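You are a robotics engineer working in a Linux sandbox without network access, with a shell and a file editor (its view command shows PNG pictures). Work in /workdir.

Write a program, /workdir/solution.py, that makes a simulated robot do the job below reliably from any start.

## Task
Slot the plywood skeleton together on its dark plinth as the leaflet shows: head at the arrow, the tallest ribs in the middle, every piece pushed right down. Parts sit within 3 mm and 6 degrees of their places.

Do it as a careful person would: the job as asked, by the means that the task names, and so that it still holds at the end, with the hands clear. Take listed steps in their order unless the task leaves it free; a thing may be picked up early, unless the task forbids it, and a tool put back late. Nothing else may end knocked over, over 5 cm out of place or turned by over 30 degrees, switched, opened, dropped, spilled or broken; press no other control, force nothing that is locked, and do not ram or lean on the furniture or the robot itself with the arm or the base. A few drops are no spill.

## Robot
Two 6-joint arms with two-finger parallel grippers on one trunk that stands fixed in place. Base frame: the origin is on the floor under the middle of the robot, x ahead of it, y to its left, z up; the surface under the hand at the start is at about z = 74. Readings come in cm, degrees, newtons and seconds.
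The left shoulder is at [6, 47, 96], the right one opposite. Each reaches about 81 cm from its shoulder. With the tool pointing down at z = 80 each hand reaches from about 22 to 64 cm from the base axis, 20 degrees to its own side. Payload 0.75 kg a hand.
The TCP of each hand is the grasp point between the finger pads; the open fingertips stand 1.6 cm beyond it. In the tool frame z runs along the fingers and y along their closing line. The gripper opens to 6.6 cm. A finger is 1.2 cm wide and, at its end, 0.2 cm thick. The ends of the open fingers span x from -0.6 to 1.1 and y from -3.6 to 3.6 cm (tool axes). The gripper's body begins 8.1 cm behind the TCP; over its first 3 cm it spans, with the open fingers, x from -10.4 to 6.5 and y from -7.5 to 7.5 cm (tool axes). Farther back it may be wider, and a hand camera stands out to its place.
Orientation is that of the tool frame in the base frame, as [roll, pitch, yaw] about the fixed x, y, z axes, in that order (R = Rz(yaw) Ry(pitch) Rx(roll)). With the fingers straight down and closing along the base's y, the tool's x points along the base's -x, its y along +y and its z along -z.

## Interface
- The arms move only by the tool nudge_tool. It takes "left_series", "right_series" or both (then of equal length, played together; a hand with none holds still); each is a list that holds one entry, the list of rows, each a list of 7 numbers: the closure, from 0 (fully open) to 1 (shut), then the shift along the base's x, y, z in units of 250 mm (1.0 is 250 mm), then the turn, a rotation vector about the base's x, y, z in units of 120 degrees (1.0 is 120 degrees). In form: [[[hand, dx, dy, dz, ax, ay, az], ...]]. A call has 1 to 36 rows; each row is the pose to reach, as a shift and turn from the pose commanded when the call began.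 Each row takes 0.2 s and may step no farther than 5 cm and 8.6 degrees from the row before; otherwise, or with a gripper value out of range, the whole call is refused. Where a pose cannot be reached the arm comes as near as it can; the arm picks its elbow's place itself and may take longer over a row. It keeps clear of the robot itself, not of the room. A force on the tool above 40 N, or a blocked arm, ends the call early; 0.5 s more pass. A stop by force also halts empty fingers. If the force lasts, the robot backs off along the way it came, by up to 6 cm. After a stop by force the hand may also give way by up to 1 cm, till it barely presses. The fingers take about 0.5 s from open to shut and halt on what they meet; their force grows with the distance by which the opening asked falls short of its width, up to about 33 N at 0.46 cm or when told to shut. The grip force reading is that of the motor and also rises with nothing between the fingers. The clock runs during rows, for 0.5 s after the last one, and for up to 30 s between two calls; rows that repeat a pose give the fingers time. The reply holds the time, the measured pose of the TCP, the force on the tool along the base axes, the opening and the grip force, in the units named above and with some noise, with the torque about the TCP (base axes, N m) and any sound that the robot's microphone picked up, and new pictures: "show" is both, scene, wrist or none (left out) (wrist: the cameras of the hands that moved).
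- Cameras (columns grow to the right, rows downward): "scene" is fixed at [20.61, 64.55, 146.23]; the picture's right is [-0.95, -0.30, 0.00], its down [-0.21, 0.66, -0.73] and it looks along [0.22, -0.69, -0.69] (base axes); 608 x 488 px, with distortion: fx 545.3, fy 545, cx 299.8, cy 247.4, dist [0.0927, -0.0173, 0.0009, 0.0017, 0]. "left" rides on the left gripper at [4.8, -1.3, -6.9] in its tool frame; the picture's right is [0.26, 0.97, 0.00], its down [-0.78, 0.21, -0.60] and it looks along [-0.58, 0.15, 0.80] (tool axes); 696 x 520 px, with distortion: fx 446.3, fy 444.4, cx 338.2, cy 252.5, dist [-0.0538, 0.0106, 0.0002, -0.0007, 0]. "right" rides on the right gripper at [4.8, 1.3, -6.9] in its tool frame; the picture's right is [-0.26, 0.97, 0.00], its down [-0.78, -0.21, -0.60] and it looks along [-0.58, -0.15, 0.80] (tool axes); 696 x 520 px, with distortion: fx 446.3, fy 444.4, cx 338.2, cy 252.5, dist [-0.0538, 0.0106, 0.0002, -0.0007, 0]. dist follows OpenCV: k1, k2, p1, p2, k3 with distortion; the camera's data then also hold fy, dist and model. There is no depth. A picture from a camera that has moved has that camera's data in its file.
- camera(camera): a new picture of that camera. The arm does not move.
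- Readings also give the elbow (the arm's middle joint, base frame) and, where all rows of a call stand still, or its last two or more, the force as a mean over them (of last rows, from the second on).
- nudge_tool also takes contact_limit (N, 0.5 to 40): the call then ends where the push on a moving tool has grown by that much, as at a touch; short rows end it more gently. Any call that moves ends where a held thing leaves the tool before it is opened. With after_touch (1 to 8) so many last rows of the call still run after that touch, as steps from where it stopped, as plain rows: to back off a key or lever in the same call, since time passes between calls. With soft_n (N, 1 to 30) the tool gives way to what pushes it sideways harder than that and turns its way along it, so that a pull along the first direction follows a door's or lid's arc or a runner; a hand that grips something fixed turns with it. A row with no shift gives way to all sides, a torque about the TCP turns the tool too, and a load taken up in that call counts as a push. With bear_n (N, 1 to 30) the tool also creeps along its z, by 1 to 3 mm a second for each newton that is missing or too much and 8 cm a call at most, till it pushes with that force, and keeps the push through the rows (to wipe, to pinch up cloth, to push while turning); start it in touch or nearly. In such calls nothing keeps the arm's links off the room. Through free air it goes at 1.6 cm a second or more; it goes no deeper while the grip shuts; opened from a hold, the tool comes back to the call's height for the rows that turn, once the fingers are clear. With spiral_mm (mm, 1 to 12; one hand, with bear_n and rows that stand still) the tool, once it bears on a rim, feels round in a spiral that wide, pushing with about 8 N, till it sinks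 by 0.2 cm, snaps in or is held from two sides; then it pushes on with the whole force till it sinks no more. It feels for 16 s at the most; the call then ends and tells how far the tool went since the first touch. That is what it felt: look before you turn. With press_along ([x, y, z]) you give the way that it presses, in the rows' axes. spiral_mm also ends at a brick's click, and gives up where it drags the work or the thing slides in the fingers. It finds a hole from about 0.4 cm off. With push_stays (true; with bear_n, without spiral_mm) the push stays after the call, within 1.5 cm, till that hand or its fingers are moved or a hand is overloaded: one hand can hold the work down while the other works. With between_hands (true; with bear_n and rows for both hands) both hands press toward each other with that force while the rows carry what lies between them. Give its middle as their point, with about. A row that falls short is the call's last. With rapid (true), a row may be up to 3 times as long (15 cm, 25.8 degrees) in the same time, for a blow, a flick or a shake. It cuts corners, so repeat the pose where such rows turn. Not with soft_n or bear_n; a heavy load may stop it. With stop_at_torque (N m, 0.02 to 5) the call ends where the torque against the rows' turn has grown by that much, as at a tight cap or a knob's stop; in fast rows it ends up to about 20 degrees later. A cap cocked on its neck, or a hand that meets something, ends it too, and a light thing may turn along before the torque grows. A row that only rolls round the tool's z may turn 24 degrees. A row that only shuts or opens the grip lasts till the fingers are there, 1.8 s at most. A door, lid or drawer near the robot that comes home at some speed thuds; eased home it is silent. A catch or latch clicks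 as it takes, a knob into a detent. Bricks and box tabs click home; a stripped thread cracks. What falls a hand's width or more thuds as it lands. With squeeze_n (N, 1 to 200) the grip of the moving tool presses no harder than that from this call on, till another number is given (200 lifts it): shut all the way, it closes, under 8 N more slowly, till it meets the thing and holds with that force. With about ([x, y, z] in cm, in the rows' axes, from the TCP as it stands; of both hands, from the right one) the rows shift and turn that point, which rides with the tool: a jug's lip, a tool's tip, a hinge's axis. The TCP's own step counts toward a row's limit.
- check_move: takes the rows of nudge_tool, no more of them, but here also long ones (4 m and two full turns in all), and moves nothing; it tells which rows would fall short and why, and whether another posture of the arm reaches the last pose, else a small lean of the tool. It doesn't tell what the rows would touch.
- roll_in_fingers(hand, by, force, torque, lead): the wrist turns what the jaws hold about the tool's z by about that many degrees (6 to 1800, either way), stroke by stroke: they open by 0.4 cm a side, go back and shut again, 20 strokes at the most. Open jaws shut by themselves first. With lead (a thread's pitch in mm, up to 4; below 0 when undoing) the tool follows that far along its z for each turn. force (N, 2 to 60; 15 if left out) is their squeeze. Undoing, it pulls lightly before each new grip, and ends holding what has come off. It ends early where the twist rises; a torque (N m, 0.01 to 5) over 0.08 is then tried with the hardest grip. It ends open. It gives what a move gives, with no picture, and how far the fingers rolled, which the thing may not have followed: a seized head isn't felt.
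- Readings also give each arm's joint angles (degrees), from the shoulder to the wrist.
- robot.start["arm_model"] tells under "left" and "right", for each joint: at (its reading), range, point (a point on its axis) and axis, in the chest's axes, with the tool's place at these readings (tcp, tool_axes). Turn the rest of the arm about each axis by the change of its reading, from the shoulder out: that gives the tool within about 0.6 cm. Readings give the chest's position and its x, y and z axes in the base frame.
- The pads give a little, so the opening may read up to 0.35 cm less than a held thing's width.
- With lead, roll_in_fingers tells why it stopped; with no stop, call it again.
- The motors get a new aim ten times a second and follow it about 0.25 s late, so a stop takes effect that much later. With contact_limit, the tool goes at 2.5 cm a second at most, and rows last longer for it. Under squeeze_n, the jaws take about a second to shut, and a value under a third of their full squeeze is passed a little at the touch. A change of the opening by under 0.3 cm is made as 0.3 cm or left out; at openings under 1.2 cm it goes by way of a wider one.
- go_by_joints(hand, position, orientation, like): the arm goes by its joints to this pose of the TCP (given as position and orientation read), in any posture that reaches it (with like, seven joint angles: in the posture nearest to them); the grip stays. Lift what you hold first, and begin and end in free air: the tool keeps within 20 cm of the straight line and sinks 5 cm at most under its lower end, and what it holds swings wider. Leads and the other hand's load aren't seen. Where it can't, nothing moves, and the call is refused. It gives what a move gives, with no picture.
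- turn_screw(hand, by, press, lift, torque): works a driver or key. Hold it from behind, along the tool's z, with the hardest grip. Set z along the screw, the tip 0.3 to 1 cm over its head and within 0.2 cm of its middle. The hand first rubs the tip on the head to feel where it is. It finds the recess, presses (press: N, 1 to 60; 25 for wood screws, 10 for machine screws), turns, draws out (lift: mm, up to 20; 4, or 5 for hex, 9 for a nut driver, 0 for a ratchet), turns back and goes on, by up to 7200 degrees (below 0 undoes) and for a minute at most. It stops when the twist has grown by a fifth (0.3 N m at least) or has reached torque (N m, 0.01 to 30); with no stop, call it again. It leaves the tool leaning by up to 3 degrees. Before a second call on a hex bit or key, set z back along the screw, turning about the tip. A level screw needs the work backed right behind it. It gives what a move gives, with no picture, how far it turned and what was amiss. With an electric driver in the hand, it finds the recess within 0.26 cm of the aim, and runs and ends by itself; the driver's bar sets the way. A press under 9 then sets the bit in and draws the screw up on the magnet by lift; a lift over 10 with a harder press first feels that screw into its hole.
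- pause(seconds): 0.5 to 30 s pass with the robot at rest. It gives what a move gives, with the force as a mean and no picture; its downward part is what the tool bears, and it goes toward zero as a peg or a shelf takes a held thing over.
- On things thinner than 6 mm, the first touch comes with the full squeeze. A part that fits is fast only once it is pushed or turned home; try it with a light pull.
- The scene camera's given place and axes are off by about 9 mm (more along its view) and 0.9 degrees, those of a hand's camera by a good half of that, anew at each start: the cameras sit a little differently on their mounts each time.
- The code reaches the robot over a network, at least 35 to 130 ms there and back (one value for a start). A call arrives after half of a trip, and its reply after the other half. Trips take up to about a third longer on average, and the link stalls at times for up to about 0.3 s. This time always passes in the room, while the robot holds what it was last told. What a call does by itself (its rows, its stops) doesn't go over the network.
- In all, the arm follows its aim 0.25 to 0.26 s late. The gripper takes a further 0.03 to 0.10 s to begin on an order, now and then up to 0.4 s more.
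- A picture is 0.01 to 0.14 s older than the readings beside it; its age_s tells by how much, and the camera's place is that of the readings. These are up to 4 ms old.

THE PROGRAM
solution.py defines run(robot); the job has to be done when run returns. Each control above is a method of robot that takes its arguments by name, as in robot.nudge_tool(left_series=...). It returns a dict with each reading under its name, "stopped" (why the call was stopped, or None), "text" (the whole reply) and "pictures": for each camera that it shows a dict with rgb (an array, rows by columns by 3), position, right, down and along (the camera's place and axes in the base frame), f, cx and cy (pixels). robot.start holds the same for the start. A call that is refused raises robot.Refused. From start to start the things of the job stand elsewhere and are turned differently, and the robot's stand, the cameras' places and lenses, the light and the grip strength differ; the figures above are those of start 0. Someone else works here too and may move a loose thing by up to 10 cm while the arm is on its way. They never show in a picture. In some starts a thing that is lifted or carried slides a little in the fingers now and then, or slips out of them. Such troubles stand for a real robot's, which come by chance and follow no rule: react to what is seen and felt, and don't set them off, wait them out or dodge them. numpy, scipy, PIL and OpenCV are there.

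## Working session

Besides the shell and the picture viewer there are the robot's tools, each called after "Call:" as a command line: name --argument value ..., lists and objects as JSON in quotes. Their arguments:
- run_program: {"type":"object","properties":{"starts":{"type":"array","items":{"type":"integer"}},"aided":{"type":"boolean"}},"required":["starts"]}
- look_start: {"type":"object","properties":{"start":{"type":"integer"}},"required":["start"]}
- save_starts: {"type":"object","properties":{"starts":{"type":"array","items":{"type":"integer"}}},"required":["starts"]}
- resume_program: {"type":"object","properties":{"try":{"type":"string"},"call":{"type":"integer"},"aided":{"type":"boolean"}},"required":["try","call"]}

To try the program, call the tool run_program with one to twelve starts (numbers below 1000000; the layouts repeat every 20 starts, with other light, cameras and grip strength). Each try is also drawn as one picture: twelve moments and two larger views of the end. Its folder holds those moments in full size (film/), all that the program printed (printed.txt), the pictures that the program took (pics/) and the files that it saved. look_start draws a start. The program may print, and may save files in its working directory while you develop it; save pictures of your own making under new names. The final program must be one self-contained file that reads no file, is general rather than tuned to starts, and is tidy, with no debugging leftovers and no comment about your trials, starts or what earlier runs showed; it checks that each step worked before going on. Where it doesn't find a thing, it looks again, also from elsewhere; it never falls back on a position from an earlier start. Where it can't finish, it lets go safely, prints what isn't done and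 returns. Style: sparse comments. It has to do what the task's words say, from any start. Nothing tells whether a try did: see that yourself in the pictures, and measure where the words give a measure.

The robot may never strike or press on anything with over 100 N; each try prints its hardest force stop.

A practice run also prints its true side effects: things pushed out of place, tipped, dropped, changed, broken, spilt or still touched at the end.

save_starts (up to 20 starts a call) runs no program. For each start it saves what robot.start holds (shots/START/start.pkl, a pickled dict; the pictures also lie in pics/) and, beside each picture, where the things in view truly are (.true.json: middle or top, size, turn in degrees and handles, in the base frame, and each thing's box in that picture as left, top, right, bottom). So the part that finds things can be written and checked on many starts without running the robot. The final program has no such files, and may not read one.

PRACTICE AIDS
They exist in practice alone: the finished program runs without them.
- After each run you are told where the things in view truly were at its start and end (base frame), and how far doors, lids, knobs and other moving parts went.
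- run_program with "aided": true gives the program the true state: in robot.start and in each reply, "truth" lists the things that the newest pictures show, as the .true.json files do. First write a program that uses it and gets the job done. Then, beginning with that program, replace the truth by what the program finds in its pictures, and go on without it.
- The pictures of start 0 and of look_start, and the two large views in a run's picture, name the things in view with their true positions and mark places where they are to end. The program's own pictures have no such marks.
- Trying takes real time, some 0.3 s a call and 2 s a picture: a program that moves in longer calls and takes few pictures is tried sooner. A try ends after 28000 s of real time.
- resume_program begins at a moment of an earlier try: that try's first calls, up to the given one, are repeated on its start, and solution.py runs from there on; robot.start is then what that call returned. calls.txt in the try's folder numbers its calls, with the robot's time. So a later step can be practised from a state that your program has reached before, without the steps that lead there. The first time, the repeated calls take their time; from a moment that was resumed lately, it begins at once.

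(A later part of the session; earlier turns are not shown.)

```bash
cd /workdir; for d in runs/013_*; do echo $d $(cat $d/printed.txt | head -3 | tr '\n' ' ') $(grep -c PICK $d/trace.txt); done; cat runs/013_start13/trace.txt | grep -v '  mv' | head -150
```

```text
runs/013_start1 <run_path>.Trouble: the fingers did not close on the tallest rib real 242 cpu 26 5
runs/013_start10 <run_path>.Trouble: the right arm finds no free way real 505 cpu 46 7
runs/013_start11 <run_path>.Trouble: the right arm finds no free way real 647 cpu 65 9
runs/013_start12 <run_path>.Trouble: the skull half does not go in real 1288 cpu 159 18
runs/013_start13 real 1061 cpu 104 17
runs/013_start2 <run_path>.Trouble: the right arm finds no free way real 399 cpu 41 7
runs/013_start3 <run_path>.Trouble: the skull half does not go in real 1310 cpu 143 15
runs/013_start4 <run_path>.Trouble: the left arm was stopped: stopped in row 6 (left hand): the held thing left the tool; the commanded pose is now the measured one real 401 cpu 38 7
runs/013_start6 <run_path>.Trouble: the right arm finds no free way real 518 cpu 47 7
runs/013_start8 <run_path>.Trouble: the left arm finds no free way real 264 cpu 28 5
22 44s PICK pair of legs Lf(0,4)t0 c0.1
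24 61s  see l 68---8-8
30 70s  gap 0.50 0.7 0.0 1.2 |0.0 -0.1 0.0
30 70s PUT plinth -9.0 0.0
31 74s  vantage yaw 95 dip 28 dist 27
33 78s  see l 99 err -0.0 -1.8 22.1 |-10.8 0.0 -0.3 sd 0.6 0.2 0.7 base 47.86 6.74 -97.8
34 78s  see r 99 err -0.1 -1.8 21.8 |-10.8 -0.1 -0.2 sd 0.1 0.2 0.1 base 47.81 6.80 -97.8
36 80s  see l 98 err 2.1 -3.8 16.8 |-10.0 -0.3 -0.4 sd 0.2 0.1 0.2 base 47.81 6.79 -97.8
37 80s  see r 99 err 2.2 -3.9 16.4 |-10.0 -0.3 -0.3 sd 0.1 0.1 0.1 base 47.82 6.79 -97.8
44 86s  see r 98 err -1.1 0.6 8.1 |-10.4 0.0 0.4 sd 0.2 0.6 0.2 base 47.78 6.78 -97.9
46 89s  see r 97 err -0.0 0.6 0.1 |1.0 0.8 0.6 sd 0.2 0.8 0.3 base 47.79 6.77 -97.8
50 93s  see r 88 err 0.2 -0.2 0.0 |0.2 -0.1 0.0 sd 0.2 0.5 0.3 base 47.84 6.80 -97.8
50 93s PICK pair of legs Rf(0,4)t20 c0.6
53 104s  see r 8-8-9---9
61 114s  gap 0.50 0.8 0.0 -0.9 |0.0 -0.1 0.0
61 114s PUT plinth 9.0 0.0
62 118s  vantage yaw -30 dip 28 dist 33
65 124s  see r 9-8 err 3.4 -3.0 22.6 |9.4 -0.4 -0.5 sd 0.4 0.2 0.4 base 47.69 6.90 -97.8
66 124s  see l 999 err 3.8 -3.0 21.7 |9.4 -0.3 -0.6 sd 0.3 0.1 0.2 base 47.69 6.88 -98.0
68 125s  see r 9-8 err -1.8 5.3 17.7 |10.5 -0.1 -0.0 sd 0.3 0.1 0.3 base 47.69 6.87 -97.9
69 125s  see l 998 err -1.6 5.3 16.8 |10.5 -0.2 -0.0 sd 0.3 0.1 0.2 base 47.69 6.88 -98.0
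75 130s  see l 998 err -0.5 -0.3 8.5 |11.8 -0.5 0.0 sd 1.0 0.5 0.4 base 47.69 6.88 -98.0
77 133s  see l 999 err -0.0 -0.2 4.4 |-0.6 1.1 0.2 sd 1.1 0.4 0.5 base 47.70 6.88 -98.1
81 138s  see l 999 err 0.0 0.1 -0.3 |-0.1 0.1 -0.1 sd 0.7 0.3 0.3 base 47.69 6.88 -98.0
81 138s PICK backbone Lf(-2,2)t25 c1.6
84 148s  see l 98
92 158s  gap 0.50 -0.4 0.0 -3.0 |0.0 0.1 0.0
92 158s PUT plinth 0.0 0.0
93 162s  vantage yaw 52 dip 28 dist 27
96 166s  see l 9-77 err -0.3 -3.2 33.7 |-0.9 3.8 -0.5 sd 0.4 0.3 0.2 base 47.79 6.81 -97.8
97 166s  see r 9988 err 0.0 -3.4 33.3 |-0.7 3.6 -0.5 sd 0.2 0.2 0.2 base 47.77 6.78 -97.8
99 169s  see l 9-87 err -1.7 0.1 33.8 |0.5 0.0 -0.2 sd 0.3 0.2 0.2 base 47.78 6.78 -97.8
100 169s  see r 9897 err -1.4 0.1 33.7 |0.5 -0.1 -0.2 sd 0.2 0.1 0.1 base 47.77 6.80 -97.8
107 175s  see r X897 err -0.7 -0.8 14.4 |-0.2 -0.2 -0.3 sd 0.6 0.5 0.3 base 47.76 6.78 -97.7
112 179s  see r X997 err -0.4 0.4 0.5 |0.0 -0.1 -0.3 sd 0.8 0.6 0.3 base 47.72 6.78 -97.4
116 184s  see r X997 err -0.1 0.1 -0.1 |-0.1 -0.1 -0.2 sd 0.8 0.8 0.4 base 47.76 6.81 -97.4
116 184s PICK tallest rib Le(0,11)t20 c0.5
119 189s  see l 98988998
126 198s  gap 1.21 0.0 -0.3 0.0 |0.0 0.0 0.0
126 198s PUT plinth -1.0 0.0
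127 203s  vantage yaw 33 dip 28 dist 27
129 206s  see l 9--98 err -2.1 3.0 42.4 |0.0 0.3 0.8 sd 0.3 0.5 0.5 base 47.78 6.76 -97.8
130 206s  see r 98999 err -1.8 2.5 41.9 |0.3 0.3 0.9 sd 0.3 0.3 0.2 base 47.75 6.76 -97.9
132 208s  see l 9--98 err -0.0 -0.1 34.6 |-0.1 -0.1 -0.1 sd 0.2 0.3 0.3 base 47.75 6.77 -97.9
133 208s  see r 98889 err -0.2 -0.4 34.1 |-0.0 -0.1 -0.1 sd 0.2 0.2 0.2 base 47.76 6.78 -97.9
139 213s  see l 9--98 err 1.1 -0.2 15.4 |-0.4 0.1 0.1 sd 0.3 0.4 0.5 base 47.77 6.76 -97.8
140 213s  see r 98998 err 1.1 -0.2 16.2 |-0.2 0.2 0.1 sd 0.2 0.2 0.2 base 47.79 6.76 -97.9
145 218s  see l 98-99 err 0.8 -3.3 9.3 |1.8 0.8 0.7 sd 0.3 0.4 0.5 base 47.80 6.79 -98.0
146 218s  see r 98899 err 0.5 -2.7 9.9 |1.9 0.8 0.6 sd 0.2 0.2 0.2 base 47.81 6.78 -97.9
147 221s  vantage yaw 72 dip 28 dist 27
149 226s  see l 96-89 err 4.4 -3.1 33.2 |1.9 -0.1 0.4 sd 0.3 0.3 0.4 base 47.75 6.82 -97.6
150 226s  see r 98998 err 4.3 -3.4 32.8 |2.0 -0.1 0.4 sd 0.2 0.2 0.2 base 47.77 6.84 -97.8
152 228s  see l 98-98 err 2.4 -0.1 31.1 |0.1 -0.2 0.5 sd 0.2 0.3 0.3 base 47.78 6.84 -97.8
153 228s  see r 98898 err 2.5 -0.4 30.5 |0.2 -0.1 0.5 sd 0.2 0.2 0.2 base 47.78 6.84 -97.8
158 233s  see l 9--98 err -1.1 -0.4 15.6 |-0.2 -0.0 0.4 sd 0.3 0.4 0.5 base 47.80 6.78 -97.9
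159 233s  see r 98898 err -1.3 -0.4 15.9 |-0.1 0.0 0.3 sd 0.2 0.3 0.2 base 47.79 6.80 -97.8
164 237s  see l 9--98 err -0.3 -0.4 1.0 |0.0 0.2 0.2 sd 0.2 0.4 0.5 base 47.80 6.82 -97.8
165 237s  see r 98897 err -0.3 -0.3 0.3 |0.2 0.2 0.2 sd 0.1 0.3 0.2 base 47.79 6.79 -97.8
169 242s  see r 98787 err 0.2 0.3 -0.3 |-0.5 0.4 0.3 sd 0.2 0.7 0.4 base 47.76 6.84 -97.8
169 242s PICK tallest rib Le(0,11)t25 c0.6
173 251s  see l 898--98
178 258s  gap 1.21 -0.0 -0.1 -0.4 |0.0 0.0 -0.0
178 258s PUT plinth 1.0 0.0
179 262s  vantage yaw 12 dip 28 dist 27
181 266s  see l 979-98 err 0.0 1.6 41.4 |-0.6 -0.3 0.3 sd 0.3 0.4 0.4 base 47.73 6.79 -97.8
182 266s  see r 989897 err 0.0 0.9 41.0 |-0.2 -0.3 0.3 sd 0.3 0.2 0.2 base 47.72 6.81 -97.9
184 268s  see l 9-8-98 err -0.2 -0.5 33.4 |-0.1 -0.2 -0.0 sd 0.2 0.2 0.2 base 47.74 6.80 -97.9
185 268s  see r 989897 err -0.2 -0.7 33.4 |-0.0 -0.2 0.0 sd 0.2 0.2 0.2 base 47.74 6.81 -97.9
189 272s  see l 9-8-98 err 0.3 -0.8 16.8 |-0.3 0.1 -0.1 sd 0.3 0.4 0.5 base 47.76 6.79 -97.8
190 272s  see r 989798 err 0.2 -0.6 16.9 |-0.0 0.1 -0.2 sd 0.2 0.2 0.2 base 47.76 6.81 -97.8
192 275s  see l 9-8-99 err 0.4 -0.5 1.4 |-0.2 0.1 -0.2 sd 0.3 0.4 0.5 base 47.78 6.78 -98.0
193 275s  see r 988897 err 0.2 -0.3 0.9 |-0.0 0.1 -0.3 sd 0.2 0.2 0.3 base 47.75 6.76 -97.9
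197 280s  see r 989899 err 0.3 -0.0 -0.1 |0.2 -0.0 0.2 sd 0.6 0.2 0.4 base 47.74 6.81 -97.9
197 280s PICK tall rib Le(0,9)t15 c0.4
201 289s  see l 9-9---9
206 296s  gap 1.21 -0.0 -0.7 -1.0 |-0.1 -0.0 0.0
206 296s PUT plinth -3.0 0.0
207 301s  vantage yaw 13 dip 28 dist 27
209 305s  see l 99-9-88 err -1.9 1.2 41.7 |-0.1 -0.0 -0.4 sd 0.2 0.3 0.4 base 47.85 6.76 -97.9
210 305s  see r 9798999 err -1.8 1.1 41.5 |0.0 0.1 -0.2 sd 0.2 0.2 0.2 base 47.78 6.79 -97.9
212 307s  see l 98-9-88 err -0.2 -0.0 33.5 |-0.1 -0.0 -0.2 sd 0.2 0.2 0.2 base 47.79 6.81 -97.9
213 307s  see r 9788998 err -0.1 -0.5 32.9 |0.0 -0.0 -0.0 sd 0.2 0.2 0.2 base 47.80 6.82 -97.9
215 310s  see l 9799-88 err -0.5 -0.3 18.7 |-0.0 0.1 -0.6 sd 0.3 0.5 0.4 base 47.78 6.81 -97.8
216 310s  see r 9898999 err -0.6 -0.2 18.3 |0.0 0.0 -0.5 sd 0.2 0.2 0.2 base 47.77 6.78 -97.9
221 315s  see l 9798--8 err -0.1 -0.1 0.6 |-0.1 0.3 -0.2 sd 0.3 0.6 0.4 base 47.76 6.74 -97.9
222 315s  see r 9798998 err -0.2 -0.3 0.1 |-0.0 0.3 0.0 sd 0.2 0.2 0.2 base 47.80 6.80 -97.8
226 320s  see r 9798899 err -0.1 -0.1 0.2 |0.5 -0.3 0.5 sd 0.7 0.3 0.5 base 47.75 6.83 -97.9
226 320s PICK tall rib Re(0,9)t35 c0.9
228 326s  see r 98-9-8
236 336s  gap 1.22 -0.0 -0.1 -0.1 |-0.0 0.0 0.0
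236 336s PUT plinth 3.0 0.0
238 345s  vantage yaw -26 dip 28 dist 27
241 351s  see r 9---79-9 err -2.0 -2.3 43.3 |0.0 -0.6 -0.1 sd 0.5 0.5 0.4 base 47.80 6.76 -97.6
242 351s  see l 98898998 err -2.0 -2.6 43.3 |-0.2 -0.6 -0.1 sd 0.4 0.2 0.2 base 47.80 6.83 -97.9
244 353s  see r 9-9-99-9 err 4.8 -1.8 32.5 |-0.0 -0.1 -0.6 sd 0.3 0.2 0.3 base 47.79 6.83 -97.9
245 353s  see l 98898999 err 4.8 -1.7 32.6 |-0.1 -0.0 -0.6 sd 0.3 0.1 0.2 base 47.78 6.83 -97.9
252 359s  see r 9-9999-7 err -0.7 -0.2 17.7 |0.7 -0.0 0.3 sd 0.3 0.4 0.4 base 47.77 6.87 -98.0
253 359s  see l 98898889 err -0.7 0.1 17.1 |0.1 0.0 0.3 sd 0.2 0.1 0.2 base 47.76 6.85 -98.0
258 364s  see r 9-9998-7 err 0.3 4.4 10.1 |0.3 0.6 0.2 sd 0.3 0.4 0.4 base 47.81 6.88 -98.0
259 364s  see l 98898888 err 0.4 4.6 9.9 |-0.3 0.7 -0.0 sd 0.2 0.1 0.2 base 47.79 6.85 -98.0
260 367s  vantage yaw -86 dip 28 dist 22
262 375s  see r 9---99-9 err 1.9 6.4 35.6 |-0.3 0.7 0.2 sd 0.3 0.3 0.3 base 47.72 6.78 -98.0
263 375s  see l 98989-87 err 2.1 6.8 35.3 |-0.5 0.8 0.2 sd 0.2 0.2 0.2 base 47.74 6.75 -97.9
265 377s  see r 9-8-89-9 err 0.8 1.2 29.2 |-0.2 -0.1 0.2 sd 0.2 0.2 0.3 base 47.75 6.74 -97.9
266 377s  see l 98979-77 err 1.0 1.3 29.2 |-0.3 0.0 0.2 sd 0.2 0.2 0.2 base 47.78 6.73 -98.0
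269 380s  see r 9-9989-8 err 0.1 0.8 17.0 |0.4 -0.1 -0.1 sd 0.4 0.4 0.4 base 47.78 6.78 -97.8
270 380s  see l 98889-87 err 0.1 0.9 16.6 |-0.0 -0.1 -0.1 sd 0.2 0.3 0.2 base 47.80 6.76 -98.0
275 385s  see r 9-9998-9 err -0.2 -0.3 1.0 |0.8 0.2 0.1 sd 0.3 0.4 0.3 base 47.80 6.83 -98.0
276 385s  see l 98899-78 err -0.1 -0.0 0.4 |0.5 0.1 -0.1 sd 0.1 0.3 0.2 base 47.82 6.77 -97.9
280 390s  see l 98999-88 err -0.1 -0.2 0.1 |-0.7 0.2 -1.3 sd 0.2 0.9 0.5 base 47.81 6.70 -98.0
280 390s PICK short rib Le(0,7)t10 c0.3
283 399s  see l 99---8
288 406s  gap 1.22 -0.0 -0.3 -0.7 |-0.1 -0.0 0.0
288 406s PUT plinth -5.0 0.0
289 410s  vantage yaw 14 dip 28 dist 27
292 416s  see l 97989---8 err -1.6 -0.1 42.3 |0.4 0.1 -0.1 sd 0.2 0.3 0.3 base 47.86 6.71 -98.0
293 416s  see r 988788998 err -1.5 -0.2 42.0 |0.5 0.0 -0.1 sd 0.2 0.2 0.2 base 47.81 6.76 -97.9
295 418s  see l 98989---8 err -0.6 0.0 33.4 |0.1 -0.2 -0.2 sd 0.2 0.2 0.2 base 47.81 6.77 -97.9
296 418s  see r 988798899 err -0.5 -0.0 33.2 |0.1 -0.2 -0.2 sd 0.2 0.2 0.2 base 47.81 6.78 -97.9
298 421s  see l 98989---8 err 1.3 0.1 18.1 |-0.0 -0.1 -0.2 sd 0.3 0.5 0.4 base 47.82 6.79 -97.9
299 421s  see r 978799998 err 1.2 0.1 17.9 |0.1 -0.1 -0.1 sd 0.2 0.2 0.2 base 47.82 6.78 -97.9
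304 426s  see l 97879---8 err 0.2 0.2 1.0 |-0.1 0.4 -0.1 sd 0.3 0.5 0.3 base 47.83 6.79 -97.9
305 426s  see r 989798899 err 0.1 0.0 0.3 |0.1 0.2 0.0 sd 0.2 0.1 0.2 base 47.83 6.79 -97.9
309 431s  see r 989798899 err 0.3 0.2 -0.1 |0.4 -0.1 0.3 sd 0.7 0.3 0.5 base 47.81 6.81 -98.0
309 431s PICK short rib Re(0,7)t30 c0.7
311 437s  see r 998-9
319 447s  gap 1.24 0.0 -1.9 -0.7 |-0.2 -0.0 -0.0
319 447s PUT plinth 5.0 0.0
321 456s  vantage yaw -48 dip 28 dist 27
324 461s  see r 9-999-99-8 err -2.8 -3.0 41.9 |-0.3 1.1 0.5 sd 0.3 0.3 0.3 base 47.81 6.81 -97.7
325 461s  see l 9899989998 err -2.6 -2.6 41.7 |-0.6 1.3 0.5 sd 0.2 0.2 0.2 base 47.81 6.80 -97.9
327 463s  see r 9-999989-9 err 2.9 -2.1 31.8 |-0.2 -0.3 -0.4 sd 0.2 0.2 0.2 base 47.82 6.82 -97.8
328 463s  see l 9899999998 err 3.0 -2.0 31.7 |-0.2 -0.3 -0.6 sd 0.2 0.2 0.2 base 47.81 6.81 -97.9
332 467s  see r 9-8999-9-9 err -0.2 -0.4 15.5 |-0.1 0.2 0.2 sd 0.3 0.4 0.3 base 47.81 6.81 -97.9
333 467s  see l 9888999998 err -0.2 -0.1 15.1 |-0.2 0.1 -0.0 sd 0.2 0.2 0.2 base 47.80 6.82 -97.9
335 470s  see r 9889-9-9-9 err -0.2 0.0 -0.0 |0.4 0.1 0.1 sd 0.3 0.4 0.2 base 47.80 6.85 -97.9
336 470s  see l 9898989999 err -0.2 0.2 -0.1 |0.3 0.0 -0.1 sd 0.2 0.2 0.2 base 47.82 6.84 -98.0
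340 475s  see l 9898989999 err -0.1 0.1 -0.1 |-0.0 0.0 -0.5 sd 0.5 0.5 0.5 base 47.80 6.80 -97.9
340 475s PICK shortest rib Lf(-2,4)t20 c2.1
342 481s  see l 89-89
348 489s  gap 0.50 0.6 0.0 -1.1 |0.0 -0.3 0.0
348 489s PUT plinth -7.0 0.0
350 498s  vantage yaw 35 dip 28 dist 33
353 504s  see l 98999-8-9-8 err -1.5 0.5 41.6 |0.7 0.5 -0.0 sd 0.3 0.2 0.3 base 47.82 6.74 -97.9
354 504s  see r X7989889989 err -1.6 0.6 41.6 |0.7 0.4 -0.0 sd 0.3 0.3 0.3 base 47.82 6.75 -97.8
356 505s  see l 98999-8-9-8 err 0.8 -0.5 33.2 |0.3 0.1 -0.1 sd 0.3 0.2 0.3 base 47.82 6.74 -97.8
357 505s  see r 97989999999 err 0.8 -0.4 32.9 |0.3 0.1 -0.0 sd 0.2 0.2 0.2 base 47.82 6.74 -97.9
364 511s  see r 97899989988 err -0.5 -0.1 16.9 |-0.2 0.5 0.1 sd 0.8 0.8 0.7 base 47.82 6.69 -98.1
366 514s  see r X7999989989 err -1.0 0.2 2.1 |0.6 -2.0 1.5 sd 1.4 1.2 1.1 base 47.82 6.80 -98.1
370 519s  see r X7899999999 err 0.0 0.2 0.3 |1.2 -0.6 -0.8 sd 1.2 0.9 0.7 base 47.82 6.76 -98.1
```

```bash
cd /workdir; cat dev/state.py dev/synth.py dev/offsurvey.py dev/cs.py dev/tr.sh dev/raw.py; cat tmp/d2.py; ls runs/013_start13 runs/013_start13/film
```

```text
exec(open('/workdir/dev/lib.py').read(),globals())
_cache={}
def state(run,n):
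    """job and view just before the see whose picture is call n"""
    if run not in _cache: _cache[run]=read_log(f'/workdir/runs/{run}/log.pkl'),{s[0]:s for s in read_states(run)}
    log,S=_cache[run];_,side,x,P,links,seated,mv=S[n]
    class Rb: start=_unpack(log[0][2])
    job=Job(Rb);w=job.world
    for name,*_ in links[len(w.bodies):]: job.parts.append(w.add(name,SHAPES[name]))
    every=w.bodies+[w.table]+w.arms+[a.camera for a in w.arms]
    for b,(name,slot,par,base,g) in zip(w.bodies,links):
        assert b.slot==slot
        b.parent,b.base=None if par is None else every[par],base
        if name=='rack': b.shape=rack(g)
    w.read(next(e[2] for e in log[n::-1] if 'left_position' in e[2]))
    w.x=x.copy();P=P.astype(float);e,V=np.linalg.eigh((P+P.T)/2);w.P=(V*np.maximum(e,0))@V.T
    for p,i in zip([p for s in job.steps for p in s],seated): p.part=None if i is None else w.bodies[i]
    arm=w.arms[side=='right'];job.held=mv and w.bodies[mv[0]]
    return job,w.look(arm,_unpack(log[n][2])['pictures'][side])
def read_states(run):
    out=[]
    with open(f'/workdir/runs/{run}/states.pkl','rb') as f:
        try:
            while True: out.append(pickle.load(f))
        except EOFError: return out
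exec(open('/workdir/dev/lib.py').read())
import json
ORDER=[['pair of legs','shortest rib','tall rib','short rib','skull half','shortest rib','tail bone','tallest rib'],['pair of legs','neck crosspiece','tallest rib','tail bone','short rib','tall rib','skull half']]
def synth(n):
    class Rb: start=pickle.load(open(f'/workdir/shots/{n}/start.pkl','rb'))
    w=World(Rb);T={}
    for f in glob.glob(f'/workdir/shots/{n}/pics/*.true.json'):
        d=json.load(open(f))
        for t in (d if isinstance(d,list) else d.get('things',d.get('truth'))): T[(t['name'],tuple(t['centre']))]=t
    T=list(T.values());get=lambda n:[t for t in T if t['name']==n];Z=np.full(6,.01)
    on=lambda t,yaw:shift(*t['centre'][:2])@turn(z=yaw)
    t=get('dark plinth')[0];pl=w.add('plinth',plinth()).attach(w.table,on(t,t['yaw']),Z)
    t=get('backbone')[0];ho=w.add('holder',holder()).attach(w.table,on(t,t['yaw'])@shift(-1.2),Z);parts=[w.add('backbone',SHAPES['backbone']).attach(ho,shift(z=1.2),Z)]
    w.add('leaflet',leaflet()).attach(w.table,ho.local()@shift(0,4.5)@turn(z=90),Z)
    racks=[]
    for t,names,s in zip(sorted(get('pair of legs'),key=lambda t:-t['centre'][1]),ORDER,(1,-1)):
        r=w.add('rack',rack(len(names))).attach(w.table,on(t,t['yaw']+90)@shift(0,s*(len(names)-1)*1.8),Z);racks.append(r)
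        for nm,y in zip(names,r.shape.grooves[::s]): parts.append(w.add(nm,SHAPES[nm]).attach(r,shift(1.15*(nm=='skull half'),y,.5),Z))
    for a in w.arms: w.look(a,Rb.start['pictures'][a.side])
    return w,pl,racks,parts
def show(m):
    L=m.grip.local;return '%s%s(%.0f,%.1f)t%.0f%s=%.1f'%(m.arm.side[0].upper(),'e' if m.grip.by_edges else 'f',L[0,3],L[2,3],np.arccos(-L[2,2])/RAD,'l%.0f'%(np.arcsin(L[1,2])/RAD) if abs(L[1,2])>.01 and not m.grip.by_edges else '',m.cost)
if __name__=='__main__':
  for n in map(int,sys.argv[1:]):
    w,pl,racks,parts=synth(n);out=[];t0=time.time()
    for step in leaflet_steps(pl):
        while free:=[p for p in step if not p.part]:
            cand=[p for p in parts if p.name==free[0].name and p.root() is not pl]
            try: ms=plan(w,cand,free,racks)
            except Trouble as e: out.append('FAIL');m=Move(None,cand[0],None,free[0],None,0)
            else: out.append('>'.join(map(show,ms)));m=ms[-1]
            m.place.part=m.part.attach(pl,m.place.nominal,np.full(6,.01))
    print(n,'%.0fs'%(time.time()-t0),' '.join(out),flush=True)
exec(open('/workdir/dev/lib.py').read())
def offjob(run):
    L=load(run)
    class Rb: start=L[0][2]
    job=Job(Rb);w=job.world
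    def look_round(stray):
        views=[]
        for n,k,r in L[1:]:
            if n=='camera': views.append(w.look(w.arms[k['camera']=='right'],r['pictures'][k['camera']]))
            else: w.read(r)
            if len(views)==10:return views
    job.look_round=look_round;job.survey();return job
if __name__=='__main__':
  for run in sys.argv[1:]:
    t0=time.time();job=offjob(run)
    print(run,'%.0fs'%(time.time()-t0),[(b.local()[:2,3].round(1).tolist(),round(heading(b.local()))) for b in (job.plinth,job.holder,job.leaflet)],[(len(r.shape.grooves),''.join({'tallest rib':'A','tall rib':'B','short rib':'C','shortest rib':'D'}.get(p.name,p.name[0]) for p in sorted((p for p in job.parts if p.parent is r),key=lambda p:abs(p.pose()[1,3]-job.plinth.pose()[1,3])))) for r in job.racks])
# contact sheet of see-overlays: cs.py run scale cols n1 n2 ...
import sys,cv2,numpy as np,glob
sys.path.insert(0,'/workdir/dev');from sheet import sheet
ims=[]
for a in sys.argv[3:]:
    if '_' in a or a=='tmp': run=a;continue
    n,*c=a.split(':');im=cv2.imread(('/workdir/tmp/see/%04d.jpg'%int(n)) if run=='tmp' else '/workdir/runs/%s/see/%04d.jpg'%(run,int(n)))[...,::-1].copy()
    if c: x,y,z=map(float,c);w,h=int(696/z),int(520/z);x=int(np.clip(x-w/2,0,696-w));y=int(np.clip(y-h/2,0,520-h));im=cv2.resize(im[y:y+h,x:x+w],(696,520),interpolation=cv2.INTER_CUBIC)
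    cv2.putText(im,n,(5,25),0,.9,(255,255,0),2);ims.append(im)
sheet(ims,'/workdir/tmp/a.png',int(sys.argv[2]),float(sys.argv[1]))
#!/bin/sh
# tr.sh run from to : compact trace
awk -v a=$2 -v b=$3 '$1+0>=a && $1+0<=b && $2~/s$/' /workdir/runs/$1/trace.txt | sed -E 's/ q [-0-9. ]+->/ ->/; s/ sd [0-9. ]+base/ b/; s/^([0-9]+) [0-9]+s +/\1 /; s/-0\.0 /0 /g; s/ 0\.0 / 0 /g' | cut -c1-130
import pickle,sys
import numpy as np
exec(open('/workdir/dev/rec.py').read());L=read_log('/workdir/runs/%s/log.pkl'%sys.argv[1])
for i in range(int(sys.argv[2]),min(int(sys.argv[3])+1,len(L))):
    n,k,r=L[i]
    if n!='nudge_tool':continue
    s='left' if 'left_series' in k else 'right';rows=k[s+'_series'][0]
    print(i,r['time_s'],s[0],len(rows),'c%.2f'%rows[-1][0],r[s+'_position'],'F',r[s+'_contact_force'],'gap',r[s+'_finger_gap'],r[s+'_grasp_force'],(r['stopped'] or '')[:60],[l for l in r['text'].split('\n') if 'sound' in l or 'heard' in l])
import sys;runs=sys.argv[1:];__name__='x'
exec(open('dev/offsurvey.py').read())
AB=lambda n:{'tallest rib':'A','tall rib':'B','short rib':'C','shortest rib':'D'}.get(n,n[0])
for run in runs:
    t0=time.time();job=offjob(run);w=job.world;votes,table,ten=w.dbg
    names=sorted(''.join(AB(p.name)+('' if p.name[:2]!='sk' else '+-'[int((job.plinth.pose()[:3,1]@p.pose()[:3,0])<0)]) for p in sorted((p for p in job.parts if p.parent is r),key=lambda p:abs(p.pose()[1,3]-job.plinth.pose()[1,3]))) for r in job.racks)
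    r,c=linear_sum_assignment(-votes.T);base=votes.T[r,c].sum();m=[]
    for g,k in zip(r,c):
        V=votes.copy();V[np.array(KIT)==KIT[k],g]=-999;a,b=linear_sum_assignment(-V.T);m.append(base-V.T[a,b].sum())
    print(run,'%.0fs'%(time.time()-t0),names,'tried',sum(len({KIT[k] for k in np.flatnonzero(votes[:,g]>-999)}) for g in r),'margin',np.sort(m)[:4].astype(int),'least',np.sort(votes.T[r,c])[:3].astype(int),flush=True)
runs/013_start13:
calls.txt
film
film.png
log.pkl
pics
printed.txt
see
solution.py
trace.txt

runs/013_start13/film:
00_0s.png
01_26s.png
02_80s.png
03_110s.png
04_162s.png
05_203s.png
06_284s.png
07_353s.png
08_489s.png
09_611s.png
10_801s.png
11_880s.png
```

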